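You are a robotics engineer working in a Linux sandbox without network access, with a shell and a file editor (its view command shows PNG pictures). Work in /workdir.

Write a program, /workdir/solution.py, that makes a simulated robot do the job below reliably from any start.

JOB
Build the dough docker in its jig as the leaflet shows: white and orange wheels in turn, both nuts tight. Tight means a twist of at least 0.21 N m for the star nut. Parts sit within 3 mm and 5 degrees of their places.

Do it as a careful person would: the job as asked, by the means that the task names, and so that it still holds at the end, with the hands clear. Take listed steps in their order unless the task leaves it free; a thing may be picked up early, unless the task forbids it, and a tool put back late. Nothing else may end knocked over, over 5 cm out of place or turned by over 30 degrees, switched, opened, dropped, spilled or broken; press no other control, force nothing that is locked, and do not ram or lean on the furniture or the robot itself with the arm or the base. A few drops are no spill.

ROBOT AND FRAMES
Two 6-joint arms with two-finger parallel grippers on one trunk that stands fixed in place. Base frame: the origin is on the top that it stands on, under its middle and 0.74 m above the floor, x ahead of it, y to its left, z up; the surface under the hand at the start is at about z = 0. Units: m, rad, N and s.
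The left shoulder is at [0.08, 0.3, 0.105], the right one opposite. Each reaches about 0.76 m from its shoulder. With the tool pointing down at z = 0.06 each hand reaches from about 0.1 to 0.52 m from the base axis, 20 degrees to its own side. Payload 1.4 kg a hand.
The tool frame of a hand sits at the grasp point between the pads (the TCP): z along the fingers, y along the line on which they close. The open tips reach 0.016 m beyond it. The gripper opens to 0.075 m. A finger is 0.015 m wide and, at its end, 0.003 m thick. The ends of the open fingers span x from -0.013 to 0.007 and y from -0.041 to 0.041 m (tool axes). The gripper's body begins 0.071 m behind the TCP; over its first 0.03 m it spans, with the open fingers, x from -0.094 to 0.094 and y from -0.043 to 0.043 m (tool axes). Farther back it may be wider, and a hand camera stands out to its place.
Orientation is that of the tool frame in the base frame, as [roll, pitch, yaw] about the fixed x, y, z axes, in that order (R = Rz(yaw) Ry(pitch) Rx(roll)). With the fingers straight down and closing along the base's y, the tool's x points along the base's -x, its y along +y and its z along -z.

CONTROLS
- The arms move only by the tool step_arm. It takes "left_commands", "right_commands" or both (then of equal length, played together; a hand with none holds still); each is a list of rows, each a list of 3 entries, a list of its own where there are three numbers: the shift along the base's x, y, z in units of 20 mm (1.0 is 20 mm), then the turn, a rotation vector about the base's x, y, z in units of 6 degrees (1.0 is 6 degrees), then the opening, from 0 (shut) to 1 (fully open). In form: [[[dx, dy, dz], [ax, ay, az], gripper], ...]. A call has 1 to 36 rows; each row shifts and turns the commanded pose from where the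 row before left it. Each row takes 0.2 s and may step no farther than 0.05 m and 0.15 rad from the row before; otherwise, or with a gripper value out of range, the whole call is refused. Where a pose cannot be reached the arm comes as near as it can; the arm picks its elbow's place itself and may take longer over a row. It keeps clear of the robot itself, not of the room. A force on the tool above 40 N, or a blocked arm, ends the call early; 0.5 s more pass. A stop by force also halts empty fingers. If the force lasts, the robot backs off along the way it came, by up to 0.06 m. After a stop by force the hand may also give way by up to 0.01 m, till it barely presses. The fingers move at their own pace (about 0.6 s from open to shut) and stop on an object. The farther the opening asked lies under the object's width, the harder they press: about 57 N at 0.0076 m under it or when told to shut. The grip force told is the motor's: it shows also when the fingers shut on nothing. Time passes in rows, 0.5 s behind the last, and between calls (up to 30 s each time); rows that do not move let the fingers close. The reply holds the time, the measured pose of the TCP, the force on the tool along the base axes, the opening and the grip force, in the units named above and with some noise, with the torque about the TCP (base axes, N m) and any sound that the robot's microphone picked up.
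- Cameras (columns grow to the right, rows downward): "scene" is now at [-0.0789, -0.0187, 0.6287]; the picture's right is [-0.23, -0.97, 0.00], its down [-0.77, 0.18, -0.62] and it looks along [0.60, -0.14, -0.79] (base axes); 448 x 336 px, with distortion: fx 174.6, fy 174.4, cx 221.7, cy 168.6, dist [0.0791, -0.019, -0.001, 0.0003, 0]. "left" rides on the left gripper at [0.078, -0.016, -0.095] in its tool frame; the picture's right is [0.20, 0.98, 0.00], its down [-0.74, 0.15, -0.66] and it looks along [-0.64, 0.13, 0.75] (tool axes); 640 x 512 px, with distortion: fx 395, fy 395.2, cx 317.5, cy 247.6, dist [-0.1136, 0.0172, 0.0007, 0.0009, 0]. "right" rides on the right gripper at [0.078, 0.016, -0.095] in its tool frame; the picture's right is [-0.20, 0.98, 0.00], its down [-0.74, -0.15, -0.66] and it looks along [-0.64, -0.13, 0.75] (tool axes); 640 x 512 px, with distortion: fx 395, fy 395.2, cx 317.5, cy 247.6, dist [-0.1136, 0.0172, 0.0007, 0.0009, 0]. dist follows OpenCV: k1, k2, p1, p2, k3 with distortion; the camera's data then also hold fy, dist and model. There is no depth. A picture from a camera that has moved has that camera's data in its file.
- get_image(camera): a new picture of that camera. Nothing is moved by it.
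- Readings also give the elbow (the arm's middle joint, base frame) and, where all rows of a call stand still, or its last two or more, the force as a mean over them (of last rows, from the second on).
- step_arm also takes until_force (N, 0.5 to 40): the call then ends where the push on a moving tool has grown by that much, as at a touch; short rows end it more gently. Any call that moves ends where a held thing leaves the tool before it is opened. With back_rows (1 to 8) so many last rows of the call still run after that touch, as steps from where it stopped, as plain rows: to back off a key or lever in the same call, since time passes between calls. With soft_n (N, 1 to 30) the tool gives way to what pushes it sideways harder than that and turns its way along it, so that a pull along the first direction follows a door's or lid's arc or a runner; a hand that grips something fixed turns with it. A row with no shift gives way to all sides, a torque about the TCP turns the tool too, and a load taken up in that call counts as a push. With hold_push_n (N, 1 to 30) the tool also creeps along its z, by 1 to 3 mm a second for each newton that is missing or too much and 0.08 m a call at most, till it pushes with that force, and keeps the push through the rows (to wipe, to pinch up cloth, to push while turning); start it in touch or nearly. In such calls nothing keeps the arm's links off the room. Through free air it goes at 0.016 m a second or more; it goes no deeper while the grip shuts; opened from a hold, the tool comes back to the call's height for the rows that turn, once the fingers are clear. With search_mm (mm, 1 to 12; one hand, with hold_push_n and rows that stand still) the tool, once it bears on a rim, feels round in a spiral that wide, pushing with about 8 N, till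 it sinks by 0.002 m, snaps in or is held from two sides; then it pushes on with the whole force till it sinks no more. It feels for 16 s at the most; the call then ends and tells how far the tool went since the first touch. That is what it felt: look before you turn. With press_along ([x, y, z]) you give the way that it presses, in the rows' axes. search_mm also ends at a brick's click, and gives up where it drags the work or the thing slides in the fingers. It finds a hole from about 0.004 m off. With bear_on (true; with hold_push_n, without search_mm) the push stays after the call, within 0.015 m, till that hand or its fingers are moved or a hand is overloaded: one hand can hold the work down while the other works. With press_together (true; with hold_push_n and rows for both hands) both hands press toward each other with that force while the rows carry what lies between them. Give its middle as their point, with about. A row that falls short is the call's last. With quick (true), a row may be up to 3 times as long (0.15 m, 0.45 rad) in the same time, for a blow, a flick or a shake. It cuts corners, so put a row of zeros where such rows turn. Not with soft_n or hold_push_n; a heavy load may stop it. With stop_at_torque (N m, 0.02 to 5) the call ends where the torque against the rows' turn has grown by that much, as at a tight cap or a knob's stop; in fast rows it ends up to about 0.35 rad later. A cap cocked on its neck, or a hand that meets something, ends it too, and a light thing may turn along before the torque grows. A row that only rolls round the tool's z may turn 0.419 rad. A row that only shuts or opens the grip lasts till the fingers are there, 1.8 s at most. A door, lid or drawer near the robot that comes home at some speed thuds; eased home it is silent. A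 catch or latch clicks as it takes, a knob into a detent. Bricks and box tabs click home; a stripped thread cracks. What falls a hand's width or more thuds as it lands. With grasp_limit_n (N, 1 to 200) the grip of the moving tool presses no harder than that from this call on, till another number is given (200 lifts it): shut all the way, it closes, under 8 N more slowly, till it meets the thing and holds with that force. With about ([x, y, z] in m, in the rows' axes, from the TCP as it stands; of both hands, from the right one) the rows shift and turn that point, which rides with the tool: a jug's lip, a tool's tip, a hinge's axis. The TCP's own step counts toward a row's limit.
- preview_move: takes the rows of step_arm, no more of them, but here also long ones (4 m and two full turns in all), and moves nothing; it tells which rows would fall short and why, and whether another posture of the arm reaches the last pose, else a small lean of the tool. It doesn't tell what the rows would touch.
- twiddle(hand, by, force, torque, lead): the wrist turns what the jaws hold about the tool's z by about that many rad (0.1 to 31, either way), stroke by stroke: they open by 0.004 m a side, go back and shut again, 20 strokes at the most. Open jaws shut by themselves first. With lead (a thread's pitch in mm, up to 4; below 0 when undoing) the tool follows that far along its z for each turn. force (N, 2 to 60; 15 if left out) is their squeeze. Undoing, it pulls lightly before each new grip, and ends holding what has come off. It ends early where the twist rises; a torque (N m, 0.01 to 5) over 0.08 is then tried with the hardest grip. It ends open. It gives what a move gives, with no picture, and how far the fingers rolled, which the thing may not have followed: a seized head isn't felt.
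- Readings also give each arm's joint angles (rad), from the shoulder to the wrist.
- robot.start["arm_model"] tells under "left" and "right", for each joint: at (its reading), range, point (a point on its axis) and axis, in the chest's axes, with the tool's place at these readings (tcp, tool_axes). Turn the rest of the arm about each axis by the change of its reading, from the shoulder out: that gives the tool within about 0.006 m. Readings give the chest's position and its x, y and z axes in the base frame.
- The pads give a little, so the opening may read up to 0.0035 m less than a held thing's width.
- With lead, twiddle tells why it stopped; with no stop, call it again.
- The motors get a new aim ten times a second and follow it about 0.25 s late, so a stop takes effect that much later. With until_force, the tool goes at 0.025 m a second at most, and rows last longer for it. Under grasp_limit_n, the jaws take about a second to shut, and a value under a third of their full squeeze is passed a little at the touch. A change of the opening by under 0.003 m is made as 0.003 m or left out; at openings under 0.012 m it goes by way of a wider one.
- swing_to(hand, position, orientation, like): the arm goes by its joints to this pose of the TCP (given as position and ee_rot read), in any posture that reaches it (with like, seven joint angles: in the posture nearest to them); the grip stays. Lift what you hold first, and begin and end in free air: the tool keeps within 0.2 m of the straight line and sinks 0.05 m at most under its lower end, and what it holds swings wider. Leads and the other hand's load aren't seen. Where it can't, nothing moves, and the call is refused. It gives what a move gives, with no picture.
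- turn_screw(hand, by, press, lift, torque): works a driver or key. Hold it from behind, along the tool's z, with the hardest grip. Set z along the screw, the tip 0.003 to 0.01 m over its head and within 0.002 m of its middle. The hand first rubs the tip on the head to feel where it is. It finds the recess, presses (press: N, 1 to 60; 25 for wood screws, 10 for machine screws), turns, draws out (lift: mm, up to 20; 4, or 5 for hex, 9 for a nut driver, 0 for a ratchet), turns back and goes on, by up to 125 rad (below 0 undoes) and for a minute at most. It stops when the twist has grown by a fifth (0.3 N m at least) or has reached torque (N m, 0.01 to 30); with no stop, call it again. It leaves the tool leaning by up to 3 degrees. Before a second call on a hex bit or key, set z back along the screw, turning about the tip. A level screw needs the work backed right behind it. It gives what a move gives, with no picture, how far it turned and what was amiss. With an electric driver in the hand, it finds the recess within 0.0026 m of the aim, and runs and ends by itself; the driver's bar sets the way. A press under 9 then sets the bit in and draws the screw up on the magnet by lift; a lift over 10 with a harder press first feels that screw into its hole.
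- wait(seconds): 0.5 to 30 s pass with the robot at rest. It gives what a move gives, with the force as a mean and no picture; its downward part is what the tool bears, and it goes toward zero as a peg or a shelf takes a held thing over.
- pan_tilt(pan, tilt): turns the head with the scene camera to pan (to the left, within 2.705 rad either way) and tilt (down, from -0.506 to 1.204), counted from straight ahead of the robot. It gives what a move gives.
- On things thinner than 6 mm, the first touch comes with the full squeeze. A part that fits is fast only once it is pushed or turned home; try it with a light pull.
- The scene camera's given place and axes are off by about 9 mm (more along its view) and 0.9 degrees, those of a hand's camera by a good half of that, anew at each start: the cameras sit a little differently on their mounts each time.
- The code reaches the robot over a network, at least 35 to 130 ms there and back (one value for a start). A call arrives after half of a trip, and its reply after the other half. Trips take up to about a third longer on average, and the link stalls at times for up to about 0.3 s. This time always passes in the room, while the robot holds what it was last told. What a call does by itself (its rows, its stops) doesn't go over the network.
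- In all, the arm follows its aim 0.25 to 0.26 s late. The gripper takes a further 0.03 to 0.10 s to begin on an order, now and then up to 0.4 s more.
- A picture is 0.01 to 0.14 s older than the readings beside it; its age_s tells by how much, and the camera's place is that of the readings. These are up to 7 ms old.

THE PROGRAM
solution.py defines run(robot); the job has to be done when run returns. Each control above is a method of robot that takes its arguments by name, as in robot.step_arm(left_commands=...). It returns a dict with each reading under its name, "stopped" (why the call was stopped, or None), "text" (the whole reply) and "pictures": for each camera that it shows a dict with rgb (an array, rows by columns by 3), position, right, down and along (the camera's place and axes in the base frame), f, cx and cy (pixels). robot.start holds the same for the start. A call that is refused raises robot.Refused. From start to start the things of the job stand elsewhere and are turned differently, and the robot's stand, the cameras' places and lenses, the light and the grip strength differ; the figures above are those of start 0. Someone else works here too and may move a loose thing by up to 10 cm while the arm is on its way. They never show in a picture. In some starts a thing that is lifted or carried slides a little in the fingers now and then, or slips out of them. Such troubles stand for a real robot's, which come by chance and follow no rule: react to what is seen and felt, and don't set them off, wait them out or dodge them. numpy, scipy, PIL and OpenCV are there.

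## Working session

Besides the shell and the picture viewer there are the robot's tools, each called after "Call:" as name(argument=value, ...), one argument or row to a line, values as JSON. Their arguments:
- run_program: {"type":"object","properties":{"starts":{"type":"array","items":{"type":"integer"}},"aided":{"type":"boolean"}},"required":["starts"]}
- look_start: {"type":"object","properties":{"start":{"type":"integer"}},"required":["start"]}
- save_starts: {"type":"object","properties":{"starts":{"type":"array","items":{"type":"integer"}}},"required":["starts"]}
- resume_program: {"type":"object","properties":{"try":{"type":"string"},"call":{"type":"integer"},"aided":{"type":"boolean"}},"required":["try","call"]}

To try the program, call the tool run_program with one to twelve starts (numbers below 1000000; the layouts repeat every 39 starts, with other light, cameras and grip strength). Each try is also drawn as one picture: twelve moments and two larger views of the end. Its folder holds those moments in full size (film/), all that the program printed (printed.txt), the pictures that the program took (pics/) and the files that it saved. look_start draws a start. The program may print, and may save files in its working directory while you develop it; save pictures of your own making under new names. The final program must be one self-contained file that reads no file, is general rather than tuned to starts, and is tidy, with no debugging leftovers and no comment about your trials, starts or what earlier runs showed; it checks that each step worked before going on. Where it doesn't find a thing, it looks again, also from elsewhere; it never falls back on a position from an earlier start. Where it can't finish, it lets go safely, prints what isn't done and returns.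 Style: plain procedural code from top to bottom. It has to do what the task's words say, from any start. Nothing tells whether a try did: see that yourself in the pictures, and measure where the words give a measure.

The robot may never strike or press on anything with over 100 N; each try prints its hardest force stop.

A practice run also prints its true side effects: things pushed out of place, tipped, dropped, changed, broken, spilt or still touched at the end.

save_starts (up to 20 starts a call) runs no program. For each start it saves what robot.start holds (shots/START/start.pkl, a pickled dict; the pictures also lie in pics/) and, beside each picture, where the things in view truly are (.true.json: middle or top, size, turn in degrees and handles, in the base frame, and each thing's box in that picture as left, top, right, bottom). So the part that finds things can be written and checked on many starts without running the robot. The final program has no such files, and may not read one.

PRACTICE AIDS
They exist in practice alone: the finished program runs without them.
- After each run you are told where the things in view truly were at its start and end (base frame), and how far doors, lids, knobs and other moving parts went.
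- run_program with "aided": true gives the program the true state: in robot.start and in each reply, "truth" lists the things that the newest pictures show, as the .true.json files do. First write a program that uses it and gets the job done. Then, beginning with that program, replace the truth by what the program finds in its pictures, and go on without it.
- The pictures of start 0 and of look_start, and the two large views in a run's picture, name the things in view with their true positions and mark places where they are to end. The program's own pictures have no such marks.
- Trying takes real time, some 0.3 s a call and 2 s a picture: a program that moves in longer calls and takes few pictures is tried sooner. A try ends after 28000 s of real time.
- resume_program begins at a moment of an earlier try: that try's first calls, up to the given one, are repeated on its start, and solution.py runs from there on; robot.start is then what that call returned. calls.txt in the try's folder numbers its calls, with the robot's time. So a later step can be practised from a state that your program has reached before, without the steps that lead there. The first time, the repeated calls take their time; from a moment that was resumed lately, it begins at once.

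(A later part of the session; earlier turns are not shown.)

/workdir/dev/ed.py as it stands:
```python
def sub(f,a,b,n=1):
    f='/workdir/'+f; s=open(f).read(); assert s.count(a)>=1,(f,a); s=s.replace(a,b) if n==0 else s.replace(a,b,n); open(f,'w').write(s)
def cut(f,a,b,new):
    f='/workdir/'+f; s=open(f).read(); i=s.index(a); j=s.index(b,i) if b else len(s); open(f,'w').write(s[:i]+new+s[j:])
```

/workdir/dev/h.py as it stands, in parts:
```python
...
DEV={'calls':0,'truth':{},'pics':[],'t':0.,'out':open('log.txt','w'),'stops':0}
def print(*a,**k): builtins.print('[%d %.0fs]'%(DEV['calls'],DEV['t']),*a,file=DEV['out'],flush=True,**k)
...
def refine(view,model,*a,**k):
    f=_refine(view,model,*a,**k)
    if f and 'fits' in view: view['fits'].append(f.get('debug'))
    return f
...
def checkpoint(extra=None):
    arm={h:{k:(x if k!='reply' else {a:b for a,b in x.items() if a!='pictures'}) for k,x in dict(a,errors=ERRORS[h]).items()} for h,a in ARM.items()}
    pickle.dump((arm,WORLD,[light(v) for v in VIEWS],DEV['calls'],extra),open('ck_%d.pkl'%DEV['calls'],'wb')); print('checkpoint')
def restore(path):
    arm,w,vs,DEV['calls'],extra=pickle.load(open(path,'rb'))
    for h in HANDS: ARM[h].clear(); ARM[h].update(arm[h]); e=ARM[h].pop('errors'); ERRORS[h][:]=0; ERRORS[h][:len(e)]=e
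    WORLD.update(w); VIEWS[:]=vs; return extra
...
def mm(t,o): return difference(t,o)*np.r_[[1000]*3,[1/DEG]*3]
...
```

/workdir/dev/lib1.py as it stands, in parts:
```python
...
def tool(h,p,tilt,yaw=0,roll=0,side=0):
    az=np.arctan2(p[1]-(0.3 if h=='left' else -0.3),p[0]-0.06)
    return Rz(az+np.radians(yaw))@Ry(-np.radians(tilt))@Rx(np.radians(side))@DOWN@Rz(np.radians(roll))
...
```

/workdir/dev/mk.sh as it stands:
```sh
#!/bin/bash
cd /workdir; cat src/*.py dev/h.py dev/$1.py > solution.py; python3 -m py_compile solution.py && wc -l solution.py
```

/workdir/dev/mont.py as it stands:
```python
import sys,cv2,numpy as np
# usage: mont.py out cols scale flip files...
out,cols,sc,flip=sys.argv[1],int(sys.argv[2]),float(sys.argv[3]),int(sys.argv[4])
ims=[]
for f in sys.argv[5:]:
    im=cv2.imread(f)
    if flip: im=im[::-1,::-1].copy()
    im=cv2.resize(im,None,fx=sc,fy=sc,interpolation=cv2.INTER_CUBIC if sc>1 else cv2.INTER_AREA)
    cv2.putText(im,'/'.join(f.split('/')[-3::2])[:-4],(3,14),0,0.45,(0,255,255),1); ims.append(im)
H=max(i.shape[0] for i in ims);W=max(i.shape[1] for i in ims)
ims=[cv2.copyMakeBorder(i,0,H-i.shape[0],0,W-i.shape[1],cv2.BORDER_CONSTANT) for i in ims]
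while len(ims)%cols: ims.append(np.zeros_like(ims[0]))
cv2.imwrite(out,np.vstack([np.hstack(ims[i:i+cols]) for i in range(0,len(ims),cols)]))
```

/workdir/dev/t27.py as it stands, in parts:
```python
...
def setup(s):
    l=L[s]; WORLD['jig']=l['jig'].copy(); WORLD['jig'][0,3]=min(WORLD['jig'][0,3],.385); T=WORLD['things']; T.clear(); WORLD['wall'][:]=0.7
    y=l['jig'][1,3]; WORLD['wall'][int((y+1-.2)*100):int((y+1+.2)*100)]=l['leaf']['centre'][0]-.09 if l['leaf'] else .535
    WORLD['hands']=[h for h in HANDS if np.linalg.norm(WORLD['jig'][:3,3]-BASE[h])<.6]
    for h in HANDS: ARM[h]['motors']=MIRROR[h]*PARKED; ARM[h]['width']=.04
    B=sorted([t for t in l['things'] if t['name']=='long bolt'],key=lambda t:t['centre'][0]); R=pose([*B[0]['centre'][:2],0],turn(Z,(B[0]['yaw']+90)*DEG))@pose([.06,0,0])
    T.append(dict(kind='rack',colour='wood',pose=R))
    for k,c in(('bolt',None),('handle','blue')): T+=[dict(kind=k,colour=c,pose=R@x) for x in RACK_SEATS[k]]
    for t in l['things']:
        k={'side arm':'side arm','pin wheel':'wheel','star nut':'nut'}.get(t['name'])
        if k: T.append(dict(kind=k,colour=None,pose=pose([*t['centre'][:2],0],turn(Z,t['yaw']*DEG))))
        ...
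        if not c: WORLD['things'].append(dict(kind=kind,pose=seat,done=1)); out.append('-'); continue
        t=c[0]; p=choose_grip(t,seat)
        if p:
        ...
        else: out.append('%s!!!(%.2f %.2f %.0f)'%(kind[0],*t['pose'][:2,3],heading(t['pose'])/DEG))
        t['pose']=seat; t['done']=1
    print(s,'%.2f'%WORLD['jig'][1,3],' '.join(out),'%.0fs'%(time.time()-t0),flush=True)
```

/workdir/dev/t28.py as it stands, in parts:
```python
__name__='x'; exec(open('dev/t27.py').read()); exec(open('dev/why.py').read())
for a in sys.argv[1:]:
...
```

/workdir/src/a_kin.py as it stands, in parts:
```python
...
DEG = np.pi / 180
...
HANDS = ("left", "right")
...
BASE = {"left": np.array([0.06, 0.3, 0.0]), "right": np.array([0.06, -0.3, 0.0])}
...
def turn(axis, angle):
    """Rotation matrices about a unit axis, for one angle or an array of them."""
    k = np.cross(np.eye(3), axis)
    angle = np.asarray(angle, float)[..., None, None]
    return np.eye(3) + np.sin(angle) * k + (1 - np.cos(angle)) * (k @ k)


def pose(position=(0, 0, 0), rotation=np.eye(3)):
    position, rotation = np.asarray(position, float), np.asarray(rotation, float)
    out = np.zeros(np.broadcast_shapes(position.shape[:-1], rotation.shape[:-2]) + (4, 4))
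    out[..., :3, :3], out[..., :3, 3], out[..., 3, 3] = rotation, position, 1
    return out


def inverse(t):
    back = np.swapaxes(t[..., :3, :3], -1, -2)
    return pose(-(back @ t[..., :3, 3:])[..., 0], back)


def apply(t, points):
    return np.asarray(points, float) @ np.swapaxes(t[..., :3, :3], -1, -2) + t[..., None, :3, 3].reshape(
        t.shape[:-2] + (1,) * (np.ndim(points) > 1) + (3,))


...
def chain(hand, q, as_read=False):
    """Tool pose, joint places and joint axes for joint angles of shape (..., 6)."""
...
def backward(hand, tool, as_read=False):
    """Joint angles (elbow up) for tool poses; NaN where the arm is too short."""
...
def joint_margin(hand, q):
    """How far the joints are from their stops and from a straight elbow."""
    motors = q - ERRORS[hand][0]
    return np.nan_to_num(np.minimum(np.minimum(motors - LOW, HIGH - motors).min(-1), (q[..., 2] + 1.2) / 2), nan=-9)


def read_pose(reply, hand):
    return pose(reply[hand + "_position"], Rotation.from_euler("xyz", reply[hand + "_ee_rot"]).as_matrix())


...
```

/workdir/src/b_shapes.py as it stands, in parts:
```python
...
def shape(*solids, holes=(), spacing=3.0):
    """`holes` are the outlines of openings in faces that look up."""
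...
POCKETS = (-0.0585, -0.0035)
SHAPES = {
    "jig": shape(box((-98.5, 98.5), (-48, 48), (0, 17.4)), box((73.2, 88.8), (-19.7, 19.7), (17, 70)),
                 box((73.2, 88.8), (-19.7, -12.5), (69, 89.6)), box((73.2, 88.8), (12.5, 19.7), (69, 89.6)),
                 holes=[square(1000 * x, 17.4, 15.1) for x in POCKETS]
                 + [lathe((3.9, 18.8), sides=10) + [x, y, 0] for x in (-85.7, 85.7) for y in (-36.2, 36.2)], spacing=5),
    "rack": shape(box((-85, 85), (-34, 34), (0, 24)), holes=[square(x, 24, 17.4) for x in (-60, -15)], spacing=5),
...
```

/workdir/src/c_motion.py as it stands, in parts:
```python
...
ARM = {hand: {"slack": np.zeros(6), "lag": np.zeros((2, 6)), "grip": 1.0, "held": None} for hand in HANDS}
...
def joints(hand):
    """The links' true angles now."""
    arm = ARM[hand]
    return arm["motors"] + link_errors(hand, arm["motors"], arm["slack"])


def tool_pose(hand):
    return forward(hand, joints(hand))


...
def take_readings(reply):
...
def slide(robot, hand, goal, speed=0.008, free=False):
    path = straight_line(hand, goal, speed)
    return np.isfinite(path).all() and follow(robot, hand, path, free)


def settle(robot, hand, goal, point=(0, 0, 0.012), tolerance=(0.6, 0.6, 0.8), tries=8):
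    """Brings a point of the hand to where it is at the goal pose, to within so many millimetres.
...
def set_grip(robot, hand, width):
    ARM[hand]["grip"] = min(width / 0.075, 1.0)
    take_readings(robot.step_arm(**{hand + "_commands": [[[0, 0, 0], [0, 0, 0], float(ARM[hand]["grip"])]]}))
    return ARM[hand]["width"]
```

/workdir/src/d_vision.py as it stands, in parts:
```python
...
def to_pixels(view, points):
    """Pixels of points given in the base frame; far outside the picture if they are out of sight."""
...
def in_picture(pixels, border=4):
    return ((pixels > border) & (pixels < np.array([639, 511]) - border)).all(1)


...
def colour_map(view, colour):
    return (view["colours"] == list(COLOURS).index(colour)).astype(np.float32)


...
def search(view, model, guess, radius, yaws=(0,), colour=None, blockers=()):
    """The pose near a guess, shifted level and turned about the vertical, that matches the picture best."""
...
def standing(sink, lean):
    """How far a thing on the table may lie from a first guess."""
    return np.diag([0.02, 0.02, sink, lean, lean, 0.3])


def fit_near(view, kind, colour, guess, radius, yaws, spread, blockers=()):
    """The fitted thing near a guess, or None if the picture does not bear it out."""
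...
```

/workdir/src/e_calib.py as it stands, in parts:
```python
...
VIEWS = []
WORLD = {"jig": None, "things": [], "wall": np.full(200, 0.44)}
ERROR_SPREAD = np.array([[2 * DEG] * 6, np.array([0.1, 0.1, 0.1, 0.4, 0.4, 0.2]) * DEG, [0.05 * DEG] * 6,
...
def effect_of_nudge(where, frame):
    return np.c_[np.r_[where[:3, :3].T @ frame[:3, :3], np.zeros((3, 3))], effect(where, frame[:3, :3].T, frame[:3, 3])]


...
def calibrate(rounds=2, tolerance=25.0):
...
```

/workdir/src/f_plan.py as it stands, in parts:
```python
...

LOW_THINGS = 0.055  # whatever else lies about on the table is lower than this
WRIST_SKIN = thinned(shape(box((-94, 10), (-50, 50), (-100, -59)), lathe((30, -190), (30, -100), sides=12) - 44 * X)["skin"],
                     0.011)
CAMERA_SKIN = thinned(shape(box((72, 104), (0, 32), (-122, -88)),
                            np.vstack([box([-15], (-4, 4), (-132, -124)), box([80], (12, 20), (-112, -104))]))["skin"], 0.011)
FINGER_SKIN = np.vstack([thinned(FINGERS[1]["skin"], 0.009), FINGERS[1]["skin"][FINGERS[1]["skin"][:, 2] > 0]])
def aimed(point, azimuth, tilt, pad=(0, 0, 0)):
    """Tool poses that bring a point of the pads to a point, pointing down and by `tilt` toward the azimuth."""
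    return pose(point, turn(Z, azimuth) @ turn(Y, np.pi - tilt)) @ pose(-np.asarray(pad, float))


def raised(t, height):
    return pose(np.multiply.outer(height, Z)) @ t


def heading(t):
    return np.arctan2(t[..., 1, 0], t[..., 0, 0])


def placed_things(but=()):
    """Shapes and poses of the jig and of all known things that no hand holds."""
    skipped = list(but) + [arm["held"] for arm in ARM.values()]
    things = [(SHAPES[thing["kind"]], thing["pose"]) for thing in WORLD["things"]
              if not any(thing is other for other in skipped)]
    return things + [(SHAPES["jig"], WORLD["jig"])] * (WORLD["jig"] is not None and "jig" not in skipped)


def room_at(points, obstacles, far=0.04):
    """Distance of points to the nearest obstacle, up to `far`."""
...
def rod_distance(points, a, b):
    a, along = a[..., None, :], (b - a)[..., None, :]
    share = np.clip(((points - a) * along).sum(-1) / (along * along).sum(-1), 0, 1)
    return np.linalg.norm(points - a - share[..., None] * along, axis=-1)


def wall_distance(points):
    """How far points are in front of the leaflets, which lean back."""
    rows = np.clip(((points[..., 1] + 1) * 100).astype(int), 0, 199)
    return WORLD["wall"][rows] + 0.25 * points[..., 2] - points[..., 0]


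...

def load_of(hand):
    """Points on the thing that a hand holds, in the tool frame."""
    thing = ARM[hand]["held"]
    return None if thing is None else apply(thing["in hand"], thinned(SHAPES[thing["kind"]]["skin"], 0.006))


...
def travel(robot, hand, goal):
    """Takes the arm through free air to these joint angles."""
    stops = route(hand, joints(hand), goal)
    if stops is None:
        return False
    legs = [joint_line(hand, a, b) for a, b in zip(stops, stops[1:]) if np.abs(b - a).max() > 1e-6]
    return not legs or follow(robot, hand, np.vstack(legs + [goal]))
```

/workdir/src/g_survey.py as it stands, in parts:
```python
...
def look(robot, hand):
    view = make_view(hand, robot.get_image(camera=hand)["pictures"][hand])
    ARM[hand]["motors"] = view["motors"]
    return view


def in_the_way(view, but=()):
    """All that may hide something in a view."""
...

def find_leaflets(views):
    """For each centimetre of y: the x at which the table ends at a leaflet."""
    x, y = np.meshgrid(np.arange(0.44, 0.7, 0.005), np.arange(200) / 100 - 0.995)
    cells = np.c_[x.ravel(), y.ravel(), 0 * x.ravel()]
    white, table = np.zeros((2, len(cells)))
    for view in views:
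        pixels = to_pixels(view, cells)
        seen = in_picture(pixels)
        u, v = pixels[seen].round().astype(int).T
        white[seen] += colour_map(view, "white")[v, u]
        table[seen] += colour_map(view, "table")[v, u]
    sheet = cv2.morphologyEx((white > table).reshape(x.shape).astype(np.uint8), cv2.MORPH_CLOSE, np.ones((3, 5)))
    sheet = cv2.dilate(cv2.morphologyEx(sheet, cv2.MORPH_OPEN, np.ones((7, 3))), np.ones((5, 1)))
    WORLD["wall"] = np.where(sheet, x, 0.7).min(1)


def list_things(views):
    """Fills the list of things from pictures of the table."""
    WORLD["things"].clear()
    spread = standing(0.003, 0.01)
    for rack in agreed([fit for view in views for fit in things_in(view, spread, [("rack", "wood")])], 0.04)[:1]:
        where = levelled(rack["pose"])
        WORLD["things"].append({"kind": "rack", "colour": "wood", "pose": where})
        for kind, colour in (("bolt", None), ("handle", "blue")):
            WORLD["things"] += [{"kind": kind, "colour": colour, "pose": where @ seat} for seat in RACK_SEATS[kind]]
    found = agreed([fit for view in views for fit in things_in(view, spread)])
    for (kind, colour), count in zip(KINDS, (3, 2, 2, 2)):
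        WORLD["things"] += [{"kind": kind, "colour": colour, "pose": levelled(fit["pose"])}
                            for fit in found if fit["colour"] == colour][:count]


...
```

View /workdir/dev/m.png

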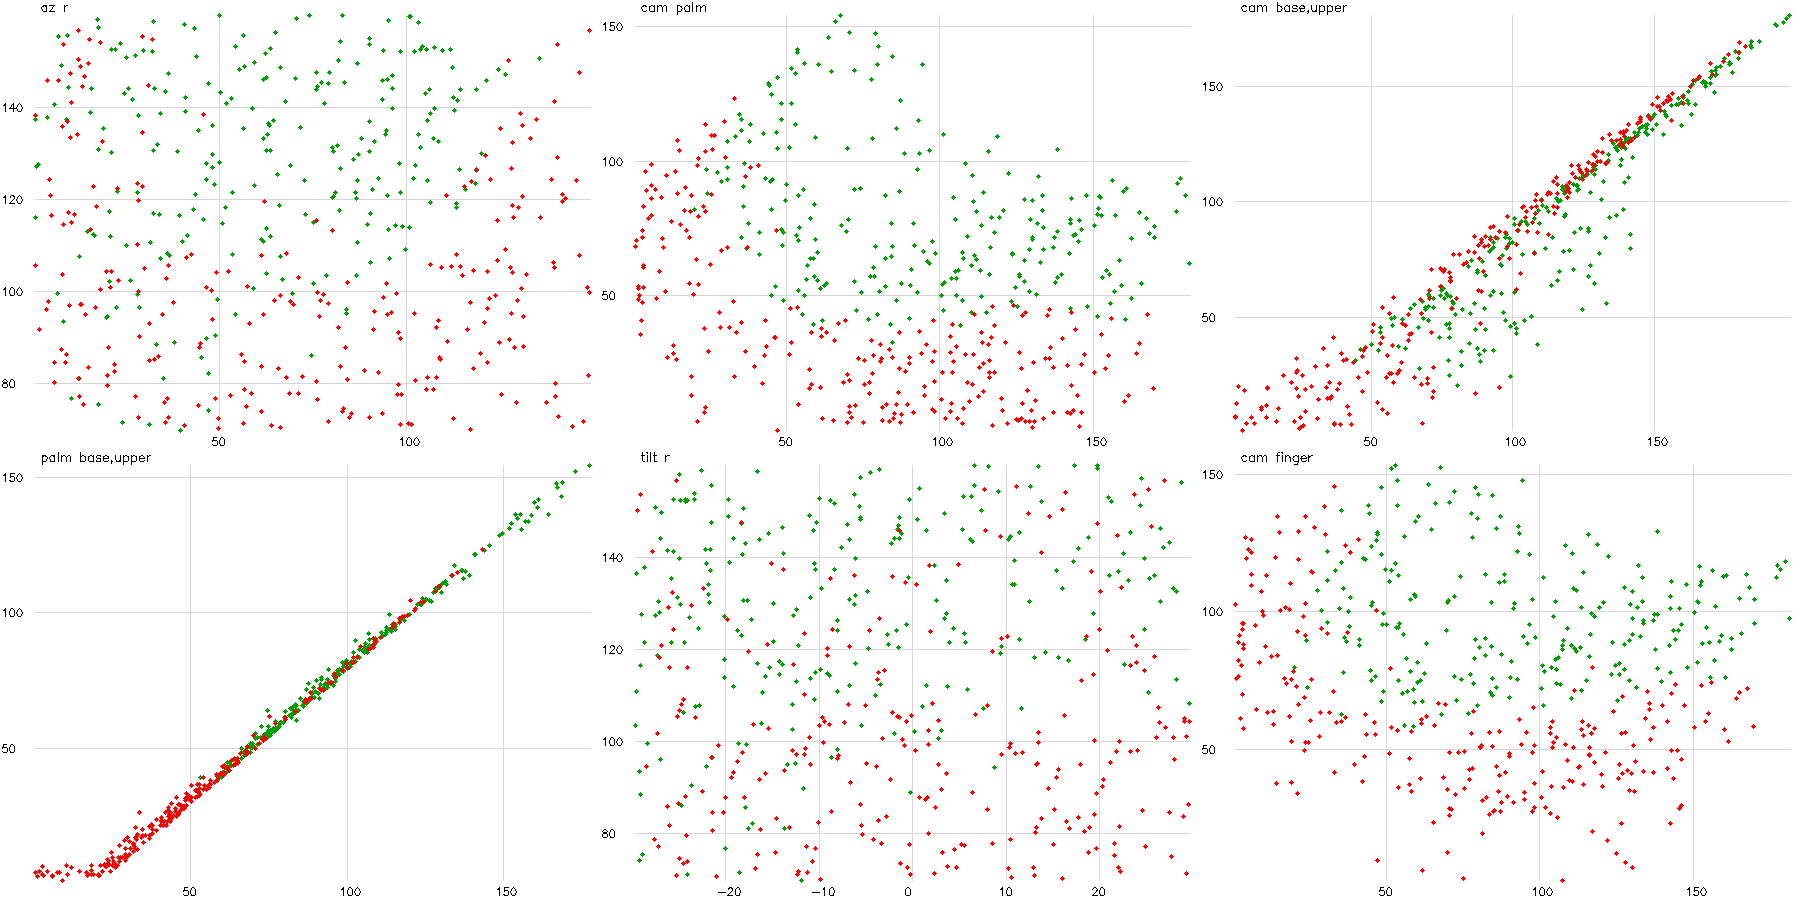

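```bash
cd /workdir
python3 - <<'E'
exec(open('dev/ed.py').read())
sub('src/e_calib.py','''WORLD = {"jig": None, "things": [], "wall": np.full(200, 0.44)}''','''WORLD = {"jig": None, "things": [], "hands": [], "wall": np.full(200, 0.44), "bare": np.zeros((200, 80), bool)}''')
f='src/f_plan.py'
cut(f,'def wall_distance','def load_of','''def cell_of(points):
    """Row and column in the maps of the table, which have cells of a centimetre."""
    return np.clip((points[..., 1] * 100 + 100).astype(int), 0, 199), np.clip((points[..., 0] * 100).astype(int), 0, 79)


def clearance(hand, q, width, but=(), load=None, floor=-1.0):
    """The room to spare at each row of joint angles, for the hand and for a load given by points in the tool frame.

    Fingers and load are to stay above `floor`.
    """
    tools, places, _ = chain(hand, q)
    fingers = np.vstack([(FINGER_SKIN + width / 2 * Y) * [1, side, 1] for side in (-1, 1)])
    bulk = np.vstack([WRIST_SKIN, CAMERA_SKIN * [1, -1 if hand == "left" else 1, 1]])
    own = np.vstack([bulk, fingers] + ([] if load is None else [load]))
    points = apply(tools, own)
    cells, heights = cell_of(points), points[..., 2]
    ground = np.where(np.arange(len(own)) < len(bulk), np.where(WORLD["bare"][cells], 0.008, LOW_THINGS), floor)
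    before_leaflets = WORLD["wall"][cells[0]] + 0.25 * heights - points[..., 0] - 0.005
    from_things = room_at(points, placed_things(but)) - np.clip(0.1 * (0.005 - own[:, 2]), 0, 0.004)
    other = HANDS[1 - HANDS.index(hand)]
    other_tool, other_places, _ = chain(other, joints(other))
    rods = [(BASE[hand], BASE[hand] + 0.1 * Z, 0.05), (places[:, 1], places[:, 2], 0.045), (0 * Z, [-0.06, 0, 0.65], 0.06),
            (other_places[0], other_places[2], 0.08), (other_places[2], other_places[3], 0.08),
            (other_places[3], other_tool[:3, 3], 0.13)]
    from_robot = [rod_distance(points[:, ::2], a, b).min(1) - radius for a, b, radius in rods]
    return np.min([room.min(1) for room in (heights - ground, before_leaflets, from_things)] + from_robot, axis=0)


''')
sub(f,'LOW_THINGS = 0.055  # whatever else lies about on the table is lower than this','LOW_THINGS = 0.055  # whatever else lies about near the parts is lower than this')
f='src/g_survey.py'
cut(f,'def find_leaflets','def list_things','''def map_table(views):
    """Maps where the table is bare but for the job's things, and at which x it ends at a leaflet."""
    x, y = np.meshgrid(np.arange(80) / 100 + 0.005, np.arange(200) / 100 - 0.995)
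    cells = np.c_[x.ravel(), y.ravel(), 0 * x.ravel()]
    white, table = np.zeros((2, len(cells)))
    for view in views:
        pixels = to_pixels(view, cells)
        seen = in_picture(pixels)
        u, v = pixels[seen].round().astype(int).T
        white[seen] += colour_map(view, "white")[v, u]
        table[seen] += cv2.medianBlur(colour_map(view, "table"), 5)[v, u]
    ours = room_at(cells, placed_things()) < 0.025
    sheet = ((white > table) & ~ours & (cells[:, 0] > 0.44)).reshape(x.shape).astype(np.uint8)
    sheet = cv2.morphologyEx(sheet, cv2.MORPH_CLOSE, np.ones((3, 3)))
    sheet = cv2.dilate(cv2.morphologyEx(sheet, cv2.MORPH_OPEN, np.ones((7, 2)), anchor=(0, 3)), np.ones((5, 1)))
    WORLD["wall"] = np.where(sheet, x, 0.72).min(1)
    bare = cv2.medianBlur(((table > 0) | ours).reshape(x.shape).astype(np.uint8), 3)
    WORLD["bare"] = cv2.erode(bare, np.ones((3, 3))) > 0


''')
sub(f,'''        find_leaflets(views)
        list_things(views)
''','''        list_things(views)
        map_table(views)
        WORLD["hands"].append(hand)
''')
sub(f,'''    find_leaflets(views)
    list_things(views)''','''    list_things(views)
    map_table(views)''')
E
cat > src/h_grip.py <<'E'


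# ---------------------------------------------------------------- choosing how to hold a part

TIP = np.array([0.0003, 0, 0.0155])  # the middle of the fingertips' ends, which are 11 mm wide
JIG_TOP, BOLT_TOP = 0.0174, 0.1614
# width: between the pads; turns: how many turned poses look alike; azimuths, tilts: of the hand, in degrees;
# spots: x and z on the part of the fingertips' lowest corner. The first tilts and spots are liked best.
GRIPS = {
    "bolt": dict(width=0.008, turns=4, azimuths=range(0, 360, 15), tilts=(16, 10, 22, 28), spots=[(0, 0.086)]),
    "side arm": dict(width=0.0237, turns=2, azimuths=(0, 180), tilts=(24, 18, 30, 12, 36),
                     spots=[(0, 0.001), (-0.025, 0.001), (0.025, 0.001)]),
    "wheel": dict(width=0.03, turns=10, azimuths=range(0, 360, 36), tilts=(22, 28, 16, 34), spots=[(0, 0.0135)]),
    "handle": dict(width=0.0176, turns=1, azimuths=range(0, 360, 15), tilts=(35, 30, 40, 45, 50),
                   spots=[(0, 0.08), (0, 0.07), (0, 0.09)]),
    "nut": dict(width=0.029, turns=6, azimuths=range(30, 360, 60), tilts=(22, 16, 28, 34), spots=[(0, 0.004)]),
}


def spun(t, angle):
    """A pose turned about its own z."""
    return t @ pose(rotation=turn(Z, angle))


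def holds_of(azimuths, tilts, spots, skews=(0,), **_):
    """Tool poses in the frame of a part that they hold, azimuth by azimuth, and how little each is liked."""
    a, t, s, k = np.indices((len(azimuths), len(tilts), len(spots), len(skews))).reshape(4, -1)
    tilt, skew, (x, z) = np.take(tilts, t) * DEG, np.take(skews, k) * DEG, np.take(spots, s, axis=0).T
    pad = 0.003 * np.clip(tilt / (15 * DEG), -1, 1)
    point = np.c_[x, 0 * x, z + (0.0055 - np.abs(pad)) * np.abs(np.sin(tilt))]
    holds = spun(np.eye(4), np.take(azimuths, a) * DEG) @ aimed(point, skew, tilt, TIP + np.outer(pad, X))
    return holds, 0.2 * t + 0.5 * (s > 0) + np.abs(skew) / (10 * DEG)


def opening(kind, hold=np.eye(4)):
    """How wide the jaws open to take a part."""
    return GRIPS[kind]["width"] + 0.012 + 0.045 * abs(hold[0, 1]) * (kind == "side arm")


def hover_height(thing, tool):
    """How far over its grip the hand waits before it takes a thing, and lifts the thing afterwards."""
    top = max(apply(thing["pose"], SHAPES[thing["kind"]]["skin"])[:, 2].max(), 0.022)
    return top + 0.016 - apply(tool, TIP)[..., 2]


def entry_height(kind, seat):
    """How far over its seat a part is about to meet its pocket or its bolts."""
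    return (JIG_TOP if kind == "bolt" else BOLT_TOP) - seat[2, 3]


def columns(hand, tools, heights, width, but):
    """Joint margins and room to spare for tool poses (rows) that are raised by several heights (columns)."""
    q = backward(hand, raised(tools[:, None], heights))
    margin = joint_margin(hand, q)
    room = np.full(margin.shape, -1.0)
    able = margin.min(1) > 0.04
    if able.any():
        room[able] = clearance(hand, q[able].reshape(-1, 6), width, but).reshape(able.sum(), -1)
    return margin, room


def strain(margin, room):
    """A cost that grows as the joints near their stops and as the room runs out."""
    cost = (0.12 / np.maximum(margin, 0.01)) ** 2 + (0.008 / np.maximum(room + 0.002, 1e-4)) ** 2
    return np.where((margin > 0.04) & (room > 0), cost, np.inf)


def picking_cost(hand, thing, tools):
    heights = np.outer(hover_height(thing, tools), [0, 0.5, 1])
    margin, room = columns(hand, tools, heights, opening(thing["kind"]), [thing])
    return strain(margin.min(1), room.min(1))


def placing_cost(hand, thing, seat, tools):
    """The cost of tool poses that seat a part, and how far above its seat each has to let go of it."""
    kind = thing["kind"]
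    top = entry_height(kind, seat) + 0.012
    heights = np.linspace(0, top, int(top / 0.005) + 2)
    margin, room = columns(hand, tools, heights[None], opening(kind), [thing])
    room = np.minimum.accumulate(room[:, ::-1], axis=1)[:, ::-1]
    may_drop = heights < (0.085 if kind in ("wheel", "side arm") else 0.001)
    cost = np.where(may_drop, strain(margin.min(1)[:, None], room) + heights / 0.01, np.inf)
    return cost.min(1), heights[cost.argmin(1)]


def choose_grip(thing, seat):
    """The cost, the hand and its pose on a part with which the part is best taken and seated."""
    grip, options = GRIPS[thing["kind"]], [(np.inf, None, None)]
    holds, dislike = holds_of(**grip)
    for hand in WORLD["hands"]:
        cost = picking_cost(hand, thing, thing["pose"] @ holds) + dislike
        if np.isfinite(cost).any():
            cost += np.tile(placing_cost(hand, thing, seat, seat @ holds)[0].reshape(grip["turns"], -1).min(0), grip["turns"])
            options.append((cost.min(), hand, holds[cost.argmin()]))
    return min(options, key=lambda option: option[0])


def choose_turn(hand, seat):
    """The seat turned as suits the way the part is held, and the height at which to let go; None if nothing suits."""
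    thing = ARM[hand]["held"]
    turns = GRIPS[thing["kind"]]["turns"]
    seats = spun(seat, np.arange(turns) * 2 * np.pi / turns)
    cost, drop = placing_cost(hand, thing, seat, seats @ inverse(thing["in hand"]))
    return (seats[cost.argmin()], drop[cost.argmin()]) if np.isfinite(cost.min()) else None


def choose_any_grip(thing):
    """Like choose_grip, for a flat part that is only to be moved on the table."""
    grip = dict(GRIPS[thing["kind"]], tilts=(10, 0, 20, -8, 28, -16, 35, -24, 42))
    if thing["kind"] == "side arm":
        grip["skews"] = (0, -15, 15, -30, 30, -45, 45)
    holds, dislike = holds_of(**grip)
    costs = [picking_cost(hand, thing, thing["pose"] @ holds) + dislike for hand in WORLD["hands"]]
    which, best = np.unravel_index(np.argmin(costs), np.shape(costs))
    return costs[which][best], WORLD["hands"][which], holds[best]


def choose_spot(hand, thing, hold, seat):
    """A free spot on the table where a part held like this can be put down and then be taken well."""
    x, y = np.meshgrid(np.arange(0.1, 0.44, 0.02), np.arange(-0.6, 0.7, 0.02))
    spots = np.c_[x.ravel(), y.ravel(), 0 * x.ravel()]
    gaps = room_at(spots, placed_things([thing]), 0.1)
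    roomy = cv2.erode(WORLD["bare"].astype(np.uint8), np.ones((11, 11)))[cell_of(spots)] > 0
    ahead = spots - BASE[hand]
    cost = np.abs(np.linalg.norm(ahead, axis=1) - 0.27) - 2 * gaps + 0.2 * np.linalg.norm(spots - seat[:3, 3], axis=1)
    best = (np.inf, None)
    for i in np.flatnonzero(roomy & (gaps > 0.05))[cost[roomy & (gaps > 0.05)].argsort()][:60:3]:
        spot = pose(spots[i], turn(Z, np.arctan2(ahead[i, 1], ahead[i, 0]) + np.pi / 2 - heading(hold @ spun(np.eye(4), np.pi / 2)) + np.pi / 2))
        place, thing["pose"] = thing["pose"], spot
        total = picking_cost(hand, thing, (spot @ hold)[None])[0]
        total += choose_grip(thing, seat)[0] if np.isfinite(total) else 0
        thing["pose"] = place
        best = min(best, (total, spot), key=lambda option: option[0])
        if total < 12:
            break
    return best[1]


# What goes where, in the leaflet's order: kind, colour, x and z in the jig's frame.
STEPS = ([("bolt", None, x, 0.0114) for x in POCKETS[::-1]] + [("side arm", "blue", np.mean(POCKETS), 0.0174)]
         + [("wheel", ("white", "orange")[i % 2], POCKETS[0], 0.0254 + 0.022 * i) for i in range(5)]
         + [("handle", "blue", POCKETS[1], 0.0254), ("side arm", "blue", np.mean(POCKETS), 0.1374)]
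         + [("nut", "black", x, 0.1454) for x in POCKETS[::-1]])
E
python3 - <<'E'
exec(open('dev/ed.py').read())
sub('src/h_grip.py','''np.arctan2(ahead[i, 1], ahead[i, 0]) + np.pi / 2 - heading(hold @ spun(np.eye(4), np.pi / 2)) + np.pi / 2''','np.arctan2(ahead[i, 1], ahead[i, 0]) - azimuth_of(hold)')
sub('src/h_grip.py','''def holds_of''','''def azimuth_of(tool):
    """The level direction, square to the closing of the jaws, that leads away from the hand's camera."""
    return np.arctan2(-tool[..., 0, 1], tool[..., 1, 1])


def holds_of''')
sub('dev/t27.py',"WORLD['wall'][:]=0.7","WORLD['wall'][:]=0.7; WORLD['bare'][:]=True")
sub('dev/t27.py',"l['leaf']['centre'][0]-.09 if l['leaf'] else .535","max(l['leaf']['centre'][0]-.09,max([t['centre'][0]+.03 for t in l['things'] if t['name'] in('side arm','pin wheel','star nut') and abs(t['centre'][1]-y)<.22])) if l['leaf'] else .545")
cut('dev/t27.py',"        t=c[0]; p=","        t['pose']=seat; t['done']=1\n    print",'''        t=min(c,key=lambda t:np.linalg.norm(t['pose'][:2,3]-seat[:2,3])) if kind!='bolt' else c[0]; cost,h,hold=choose_grip(t,seat); pre=''; tilt=lambda H:np.arcsin(H[2,0])/-DEG
        if cost>25 and kind not in('bolt','handle'):
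            c2,h2,hold2=choose_any_grip(t)
            if np.isfinite(c2):
                sp=choose_spot(h2,t,hold2,seat); pre='[%s%.0f,%.0f/%.0f%s]'%(h2[0],azimuth_of(hold2)/DEG,tilt(hold2),c2,'' if sp is not None else 'NOSPOT')
                if sp is not None: t['pose']=sp; cost,h,hold=choose_grip(t,seat)
        if np.isfinite(cost):
            t['in hand']=inverse(hold); ARM[h]['held']=t; r=choose_turn(h,seat); ARM[h]['held']=None
            out.append(pre+'%s%s%.0f/%.0f'%(kind[0],h[0].upper(),tilt(hold),cost)+('d%.0f'%(r[1]*1000) if r[1] else ''))
        else: out.append(pre+'%s!!!(%.2f %.2f %.0f)'%(kind[0],*t['pose'][:2,3],heading(t['pose'])/DEG))
''')
E
(timeout 570 python3 dev/t27.py $(seq 0 19) > /tmp/a.txt & timeout 570 python3 dev/t27.py $(seq 20 38) > /tmp/b.txt; wait; cat /tmp/a.txt /tmp/b.txt)
```

```text
0 -0.08 bR28/1 bR22/1 sR24/10d78 wR34/6d49 wR34/4d29 wR34/2d5 wR28/1 wL28/1 hR35/2 sR24/1 nR34/2 nR22/1 19s
1 0.05 bR28/1 bR28/1 sL30/9d78 wL34/6d49 wR34/4d29 wL34/2d5 wL28/1 - hL50/2 sL24/1 nR28/2 nR28/1 23s
2 0.42 bL28/1 bL22/1 sL24/9d78 wL34/6d49 wL34/4d29 [l36,-16/1]wL34/2d5 wL34/1 wL22/1 hL35/1 sL24/1 nL22/1 nL22/1 20s
3 0.03 bR28/1 bR16/1 sL30/9d78 wL34/6d49 wR34/4d29 wL34/2d5 wL28/1 wL22/1 hR50/2 sR30/2 nL22/1 nL22/1 20s
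4 0.31 bL16/1 bL16/1 sL36/9d73 wL28/8d54 wL34/4d29 wL34/2d5 wL28/1 - hL35/1 sL36/3 nL34/3 nL22/1 16s
5 0.32 bL16/1 bL16/1 [l-165,42/5]sL24/9d78 wL34/6d49 wL34/4d29 wL34/2d5 wL22/1 wL22/1 hL35/1 - nL22/5 nL22/1 21s
6 0.36 bL16/1 bL16/1 s!!!(0.41 0.42 -2) wL34/6d49 wL34/4d29 wL34/2d5 wL22/1 wL22/1 hL35/1 sL24/0 nL22/1 nL22/1 23s
7 0.33 bL28/1 bL28/1 sL18/10d78 wL34/6d49 wL34/4d29 wL34/2d5 wL22/1 wL22/1 hL35/1 sL24/1 nL22/1 nL22/1 22s
8 0.32 bL16/1 bL16/1 [l30,10/3]sL24/9d78 wL34/6d49 wL34/4d29 wL34/2d5 wL22/1 wL22/1 hL35/1 sL24/1 nL22/1 nL22/1 20s
9 0.36 bL16/1 bL16/1 sL24/9d78 wL34/6d49 wL34/5d29 wL34/2d5 wL22/1 wL22/1 hL35/1 sL24/1 nL22/1 nL22/1 19s
10 -0.07 bR28/1 bR28/1 sR24/9d78 wR34/6d49 wR34/4d29 wL34/2d5 wR28/1 wL28/1 hR35/2 sR24/1 nR22/1 nR22/1 18s
11 0.06 bR28/1 bR28/1 sL24/9d78 wL34/6d49 wL34/4d29 wL34/2d5 wL28/1 wL22/1 hL50/2 sR36/2 nL22/1 nL22/1 30s
12 0.33 bL28/1 bL28/1 sL24/10d78 wL28/6d54 wL34/4d29 wL34/2d5 wL22/1 wL22/1 hL35/1 sL12/3 nL22/1 nL22/1 26s
13 0.39 bL22/1 bL28/1 sL24/10d78 wL34/6d49 wL34/4d29 wL34/2d5 wL22/1 wL22/1 hL35/1 sL24/1 n!!!(0.47 0.34 -24) nL22/1 19s
14 0.36 bL16/1 bL16/1 sL24/9d78 wL34/6d49 wL34/4d29 wL34/2d5 wL22/1 wL22/1 hL35/1 sL24/0 nL22/1 [l-90,-8/2]nL22/1 28s
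15 0.32 bL28/2 bL28/1 sL24/10d78 wL28/6d54 wL34/4d29 wL34/2d5 wL22/1 wL22/1 hL35/1 sL30/1 nL28/2 nL22/1 26s
16 0.05 bR28/1 bR16/1 sL36/9d73 w!!!(0.41 0.05 -169) wL34/4d29 wL34/2d5 wL28/1 - hR50/2 sL36/2 nR34/2 nR28/1 23s
17 0.30 bL16/1 bL16/1 sL18/10d78 wL34/6d49 wL34/4d29 wL34/2d5 wL22/1 wL22/1 hL35/1 sL30/1 nL34/4 nL28/2 17s
18 0.02 bL28/1 bR16/1 sR36/9d73 wL34/6d49 wL34/4d29 wL34/2d5 wL28/1 wR34/13 hR50/2 - nL22/1 - 25s
19 0.07 bL28/1 bR16/1 sL24/9d78 w!!!(0.33 0.11 -123) wL34/4d29 wR34/2d5 wL28/1 - hR50/2 sR36/2 n!!!(0.43 0.12 -110) nL34/2 25s
20 0.27 bL22/1 bL16/1 sL24/9d78 wL34/6d49 wL34/4d29 wL34/2d5 wL22/1 wL22/1 hL35/1 sL24/1 nL22/1 nL22/1 19s
21 0.02 bR28/1 bR28/1 sL30/10d78 wR34/6d49 wL34/4d29 wL34/2d5 wL28/1 wL22/1 hR45/3 sL24/1 n!!!(0.49 0.01 -104) nR22/1 14s
22 -0.02 bR28/1 bR28/1 sR24/10d78 wL34/6d49 wL34/4d29 wL34/2d5 - - hR40/3 sR24/1 nL28/1 nR34/2 28s
23 0.33 bL22/1 bL16/1 sL24/9d78 wL34/6d49 wL34/4d29 wL34/2d5 wL22/1 - hL35/1 sL24/1 nL22/1 nL22/2 15s
24 0.02 bR28/1 bR22/1 [r30,10/7]sL36/10d73 wL34/6d49 wL34/4d29 wL34/2d5 wL28/1 wL22/1 hR50/2 sR30/1 nL22/1 nR22/1 27s
25 0.40 bL28/2 bL28/1 sL24/9d78 wL34/6d49 wL34/4d29 wL34/2d5 - - hL35/1 sL24/1 nL34/2 nL22/1 21s
26 0.05 bR28/1 bR28/1 sL36/11d73 wL34/6d49 wL34/4d29 wL34/2d5 wR28/1 wL22/1 hL50/2 sL24/1 nL22/1 nR28/1 29s
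27 -0.00 bR28/1 bR28/1 sR36/9d73 wL34/6d49 wL34/4d29 wL34/2d5 wL28/1 wL28/1 hR45/3 sR30/1 nR22/1 - 27s
28 0.44 bL22/1 bL22/1 sL24/9d78 wL34/6d49 wL34/4d29 wL34/2d5 wL28/1 wL28/1 hL35/2 [l15,-16/4]sL24/1 nL22/2 nL22/1 19s
29 0.30 bL22/1 bL16/1 sL24/9d78 wL34/6d49 wL28/5d34 wL34/2d5 wL22/1 wL22/1 hL35/1 [l180,-24/2]sL24/0 nL22/1 n!!!(0.50 0.28 -169) 20s
30 0.02 bR28/1 bR16/1 sL30/10d78 wL34/6d49 wL34/4d29 wL34/2d5 wL28/1 wL22/1 hR50/2 sR30/1 nR28/2 nR22/1 32s
31 0.03 bR22/1 bR16/1 sR30/20d83 wL34/6d49 wR34/4d29 wL34/2d5 wL22/1 - hR45/2 sR30/1 nL22/1 nL22/1 31s
32 0.30 bL22/1 bL22/1 sL24/9d78 wL22/7d59 wL34/4d29 wL34/2d5 wL22/0 wL22/1 hL35/1 sL24/1 nL22/1 nL22/1 17s
33 0.45 bL28/1 bL22/1 sL24/9d78 wL34/6d49 wL34/4d29 wL34/2d5 wL28/1 wL22/1 hL35/2 sL24/1 nL22/1 nL22/1 23s
34 0.02 bR28/1 bR28/1 sR30/10d78 wL34/6d49 wR34/4d29 wR34/2d5 wL28/1 wL22/1 hR45/3 sL24/1 nL22/1 nL22/1 33s
35 0.29 bL22/1 bL16/1 sL36/10d73 wL34/6d49 wL34/4d29 wL34/2d5 wL22/1 wL22/1 hL35/1 [l-150,10/3]sL24/0 n!!!(0.26 0.26 26) nL22/1 22s
36 0.30 bL16/1 bL16/1 sL24/9d78 wL34/6d49 wL34/4d29 wL34/2d5 - - hL35/1 sL24/1 nL22/1 nL22/1 19s
37 0.42 bL28/1 bL28/1 sL24/9d78 wL34/6d49 wL34/4d29 wL34/2d5 wL22/1 wL22/1 hL35/1 sL24/1 nL22/2 [l-90,-24/8]nL22/1 18s
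38 0.42 bL28/1 bL28/1 sL24/9d78 wL34/6d49 wL34/4d29 wL34/2d5 wL28/1 wL22/1 hL35/1 sL24/1 nL22/1 [l90,-24/7]nL22/1 23s
```

```bash
cd /workdir && cat > src/i_take.py <<'E'


# ---------------------------------------------------------------- taking parts

def fit_thread(view, bolt, radius):
    """A standing bolt's pose, from the bright thread at its tip."""
    model, blockers = SHAPES["thread"], in_the_way(view, [bolt])
    where = search(view, model, bolt["pose"], radius, [0], None, blockers)
    spread = np.diag([0.0004, 0.0004, 0.0007, radius / 0.15, radius / 0.15, 0.001])
    fit = None if where is None else refine(view, model, where, bolt["pose"], spread, blockers, 2.5)
    return fit if fit and fit["score"] > 0.5 else None


def locate(view, thing, radius=0.012):
    """Finds a loose thing anew, near its known place."""
    kind = thing["kind"]
    if kind == "bolt":
        fit = fit_thread(view, thing, radius)
    else:
        fit = fit_near(view, kind, thing["colour"], thing["pose"], radius, np.arange(-12, 13, 4) * DEG,
                       standing(0.0015, 0.02 if kind == "handle" else 0.008), in_the_way(view, [thing]))
    if fit:
        thing["pose"] = fit["pose"]
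    return fit is not None


def upright(thing, height):
    """A thing's pose, set level without moving the point at this height on its axis."""
    point = apply(thing["pose"], height * Z)
    return pose(point - height * Z, turn(Z, heading(thing["pose"])))


def locate_in_hand(view, doubt=1.0):
    """Finds how the held part lies between the fingers."""
    thing = ARM[view["hand"]]["held"]
    model, blockers, expected = SHAPES[thing["kind"]], in_the_way(view, [thing]), view["tool"] @ thing["in hand"]
    pads = inverse(thing["in hand"]) @ pose(TIP)
    spread = effect_of_nudge(np.eye(4), pads) * [0.002 * doubt, 0.0005, 0.002 * doubt, 0.012, 0.05 * doubt, 0.012]
    spread = np.c_[spread, 0.1 * np.eye(6)[5]]
    starts = [expected, search(view, model, expected, 0.005 * doubt, np.arange(-8, 9, 4) * DEG, thing["colour"], blockers)]
    fits = [refine(view, model, start, expected, spread, blockers, 5) for start in starts if start is not None]
    fit = max(filter(None, fits), key=lambda fit: fit["score"], default=None)
    print("in hand", fit and (round(fit["score"], 2), fit["count"], mm(expected, fit["pose"])))
    if fit is None or fit["score"] < 0.4:
        return False
    thing["in hand"] = inverse(view["tool"]) @ fit["pose"]
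    return True


def take(robot, hand, thing, hold):
    """Picks a thing up with the hand at this pose on it."""
    kind, arm = thing["kind"], ARM[hand]
    height = apply(hold, TIP)[2]
    set_grip(robot, hand, opening(kind, hold))
    goal = upright(thing, height) @ hold
    if not travel(robot, hand, backward(hand, raised(goal, hover_height(thing, goal)))):
        return False
    before = thing["pose"]
    if not locate(look(robot, hand), thing):
        return False
    print("located", kind, mm(before, thing["pose"]), thing["pose"][:3, 3] * 1000)
    goal = upright(thing, height) @ hold
    slide(robot, hand, raised(goal, hover_height(thing, goal) - 0.004), free=True)
    slide(robot, hand, raised(goal, 0.002), free=True)
    settle(robot, hand, goal, TIP, (1.2, 1.2, 0.7), 4)
    print("at grip", mm(goal, tool_pose(hand)))
    look(robot, hand)
    width = set_grip(robot, hand, 0)
    print("width", width * 1000, mm(goal, tool_pose(hand)))
    thing["in hand"] = inverse(tool_pose(hand)) @ thing["pose"]
    thing["in hand"][1, 3] -= apply(thing["in hand"], height * Z)[1]
    arm["held"] = thing
    slide(robot, hand, raised(goal, hover_height(thing, goal) if kind != "bolt" else 0.03))
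    return locate_in_hand(look(robot, hand))
E
cat >> dev/h.py <<'E'
LAGS=[]
_play=play
def play(robot,hand,commands):
    m0=ARM[hand]['motors'].copy(); ok=_play(robot,hand,commands)
    if ok: LAGS.append((DEV['calls'],hand,m0,np.array(commands),backward(hand,read_pose(ARM[hand]['reply'],hand),as_read=True),np.r_[ARM[hand]['reply'][hand+'_contact_force'],ARM[hand]['reply'][hand+'_moment']]))
    return ok
_dump=dump
def dump(): _dump(); pickle.dump(LAGS,open('lags.pkl','wb'))
def truth(name): return [(np.array(t['centre'])*1000,t['yaw'],t['tilt']) for t in DEV['truth'] or [] if name in t['name']]
def seat_of(i): return WORLD['jig']@pose([STEPS[i][2],0,STEPS[i][3]])
def things(kind): return [t for t in WORLD['things'] if t['kind']==kind]
def feel(h): r=ARM[h]['reply']; return np.r_[r[h+'_contact_force'],r[h+'_moment']]
def start33(robot):
    restore('/workdir/runs/010_start33/ck_52.pkl'); WORLD['hands']=['left']; WORLD['bare']=np.ones((200,80),bool)
    for h in HANDS: ARM[h]['lag']=np.zeros((2,6))
    take_readings(robot.start); calibrate(6)
E
cat > dev/x_bolt.py <<'E'
def main(robot):
    start33(robot); b=things('bolt')[0]; seat=seat_of(0)
    cost,h,hold=choose_grip(b,seat); print(cost,h,azimuth_of(hold)/DEG,np.arcsin(hold[2,0])/-DEG)
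    hold=holds_of([round(azimuth_of(hold)/DEG)],[18],[(0,.086)])[0][0]
    print(take(robot,h,b,hold),truth('bolt'),apply(tool_pose(h)@b['in hand'],[0,0,.075])*1000); checkpoint()
    seat,_=choose_turn(h,seat); top=raised(seat,0.006+0.008)
    print(travel(robot,h,backward(h,top@inverse(b['in hand']))))
    v=look(robot,h); locate_in_hand(v); print(truth('bolt'),apply(tool_pose(h)@b['in hand'],[0,0,.075])*1000)
    settle(robot,h,raised(seat,0.0075)@inverse(b['in hand']),b['in hand'][:3,3],(.35,.35,.7)); print(mm(seat,tool_pose(h)@b['in hand']))
    v=look(robot,h); locate_in_hand(v); print(mm(seat,tool_pose(h)@b['in hand'])); checkpoint()
    slide(robot,h,raised(seat,-0.001)@inverse(b['in hand']),0.002); print(mm(seat,tool_pose(h)@b['in hand']),feel(h))
    v=look(robot,h); print(truth('bolt'))
E
dev/mk.sh x_bolt
```

```text
1342 solution.py
```

Call:
resume_program(
  try="010_start33",
  call=52,
  aided=true,
)

```text
start 33: the program ran to its end; ended at 168 s after 19 calls; force stops 0; side effects: docker bolt0 is still touched; picture: runs/014_start33/film.png
truly, at the start (base frame, m): long bolt middle [0.281, 0.175, 0.083], turned -104.0 degrees; side arm middle [0.294, 0.305, 0.004], turned -108.0 degrees; long bolt middle [0.324, 0.164, 0.083], turned -104.0 degrees; side arm middle [0.466, 0.287, 0.004], turned -98.0 degrees; pin wheel middle [0.202, 0.431, 0.011], turned -28.0 degrees; pin wheel middle [0.302, 0.571, 0.011], turned 35.0 degrees; pin wheel middle [0.139, 0.531, 0.011], turned 137.0 degrees; pin wheel middle [0.337, 0.695, 0.011], turned -36.0 degrees; pin wheel middle [0.402, 0.575, 0.011], turned -83.0 degrees; docker handle middle [0.433, 0.137, 0.078], turned -104.0 degrees; star nut middle [0.186, 0.211, 0.008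], turned 149.0 degrees; star nut middle [0.23, 0.343, 0.008], turned 101.0 degrees; bolt rack middle [0.339, 0.16, 0.035], turned -104.0 degrees; thumb nut middle [0.38, -0.12, 0.007], turned -90.0 degrees; ring burr middle [0.318, -0.46, 0.012], turned -90.0 degrees; grain mill leaflet middle [0.634, -0.25, 0.133], turned -90.0 degrees
truly, at the end (base frame, m): long bolt middle [0.37, 0.43, 0.092], turned -90.0 degrees; side arm middle [0.294, 0.305, 0.004], turned -108.0 degrees; long bolt middle [0.324, 0.164, 0.083], turned -104.0 degrees; side arm middle [0.466, 0.287, 0.004], turned -98.0 degrees; pin wheel middle [0.202, 0.431, 0.011], turned -28.0 degrees; pin wheel middle [0.302, 0.571, 0.011], turned 35.0 degrees; pin wheel middle [0.139, 0.531, 0.011], turned 137.0 degrees; pin wheel middle [0.337, 0.695, 0.011], turned -36.0 degrees; pin wheel middle [0.402, 0.575, 0.011], turned -83.0 degrees; docker handle middle [0.433, 0.137, 0.078], turned -104.0 degrees; star nut middle [0.186, 0.211, 0.008], turned 149.0 degrees; star nut middle [0.23, 0.343, 0.008], turned 101.0 degrees; dough docker leaflet middle [0.625, 0.419, 0.133], turned -88.0 degrees; ring burr middle [0.318, -0.46, 0.012], turned -90.0 degrees; spindle middle [0.415, -0.522, 0.081], turned -90.0 degrees; bolt rack middle [0.339, 0.16, 0.035], turned -104.0 degrees
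calls 71 sim 168 real 23 cpu 2
```

```bash
cd /workdir && cat > dev/see.sh <<'E'
#!/bin/bash
# see.sh [cols scale from to]: log and montage of the newest run
cd /workdir; R=${RUN:-$(ls -d runs/[0-9]* | tail -1)}; cut -c1-250 $R/log.txt | tail -${N:-60}
F=$(ls $R/v_*.jpg 2>/dev/null | awk -v a=${3:-0} -v b=${4:-99999} '{n=substr($0,length($0)-7,4)+0; if(n>=a&&n<=b)print}' | tail -${M:-12})
[ -n "$F" ] && python3 dev/mont.py dev/m.png ${1:-3} ${2:-0.66} 0 $F
E
chmod +x dev/see.sh; dev/see.sh
```

```text
[52 0s] 0.9575732896569796 left -0.0 27.999999999999993
[55 143s] located bolt [-0.    0.04  0.09 -0.22  0.07 -0.  ] [282.04 175.31   8.09]
[58 149s] at grip [-0.42  0.06  0.28 -0.21  0.23  0.33]
[60 150s] width 6.8999999999999995 [-0.9  -0.11  0.48 -0.26  0.14  0.44]
[62 152s] in hand (np.float32(0.7), 128, array([ 1.36,  1.54,  1.04,  0.79, -0.67,  0.36]))
[62 152s] True [(array([279., 175., 112.]), -104.0, 0), (array([324., 164.,  83.]), -104.0, 0), (array([339., 160.,  35.]), -104.0, 0)] [280.99 175.85 112.96]
[62 152s] checkpoint
[63 157s] True
[64 157s] in hand (np.float32(0.78), 131, array([-0.21, -0.04,  0.55,  0.1 , -0.51,  0.  ]))
[64 157s] [(array([369., 430.,  98.]), -91.0, 1), (array([339., 160.,  35.]), -104.0, 0)] [368.1  431.67 100.28]
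[68 166s] [-0.   -0.11  7.11 -0.32  0.45 -0.26]
[69 166s] in hand (np.float32(0.73), 121, array([ 0.33,  0.11, -0.1 ,  0.09, -0.57, -0.32]))
[69 166s] [ 0.28 -0.17  6.95 -0.3  -0.13 -0.6 ]
[69 166s] checkpoint
[70 168s] [ 1.18  0.34  6.96  0.28 -0.3   0.08] [ 1.4   0.7   7.7  -0.01  0.2  -0.02]
[71 168s] [(array([370., 430.,  92.]), -90.0, 1), (array([339., 160.,  35.]), -104.0, 0)]
[71 168s] checkpoint
```

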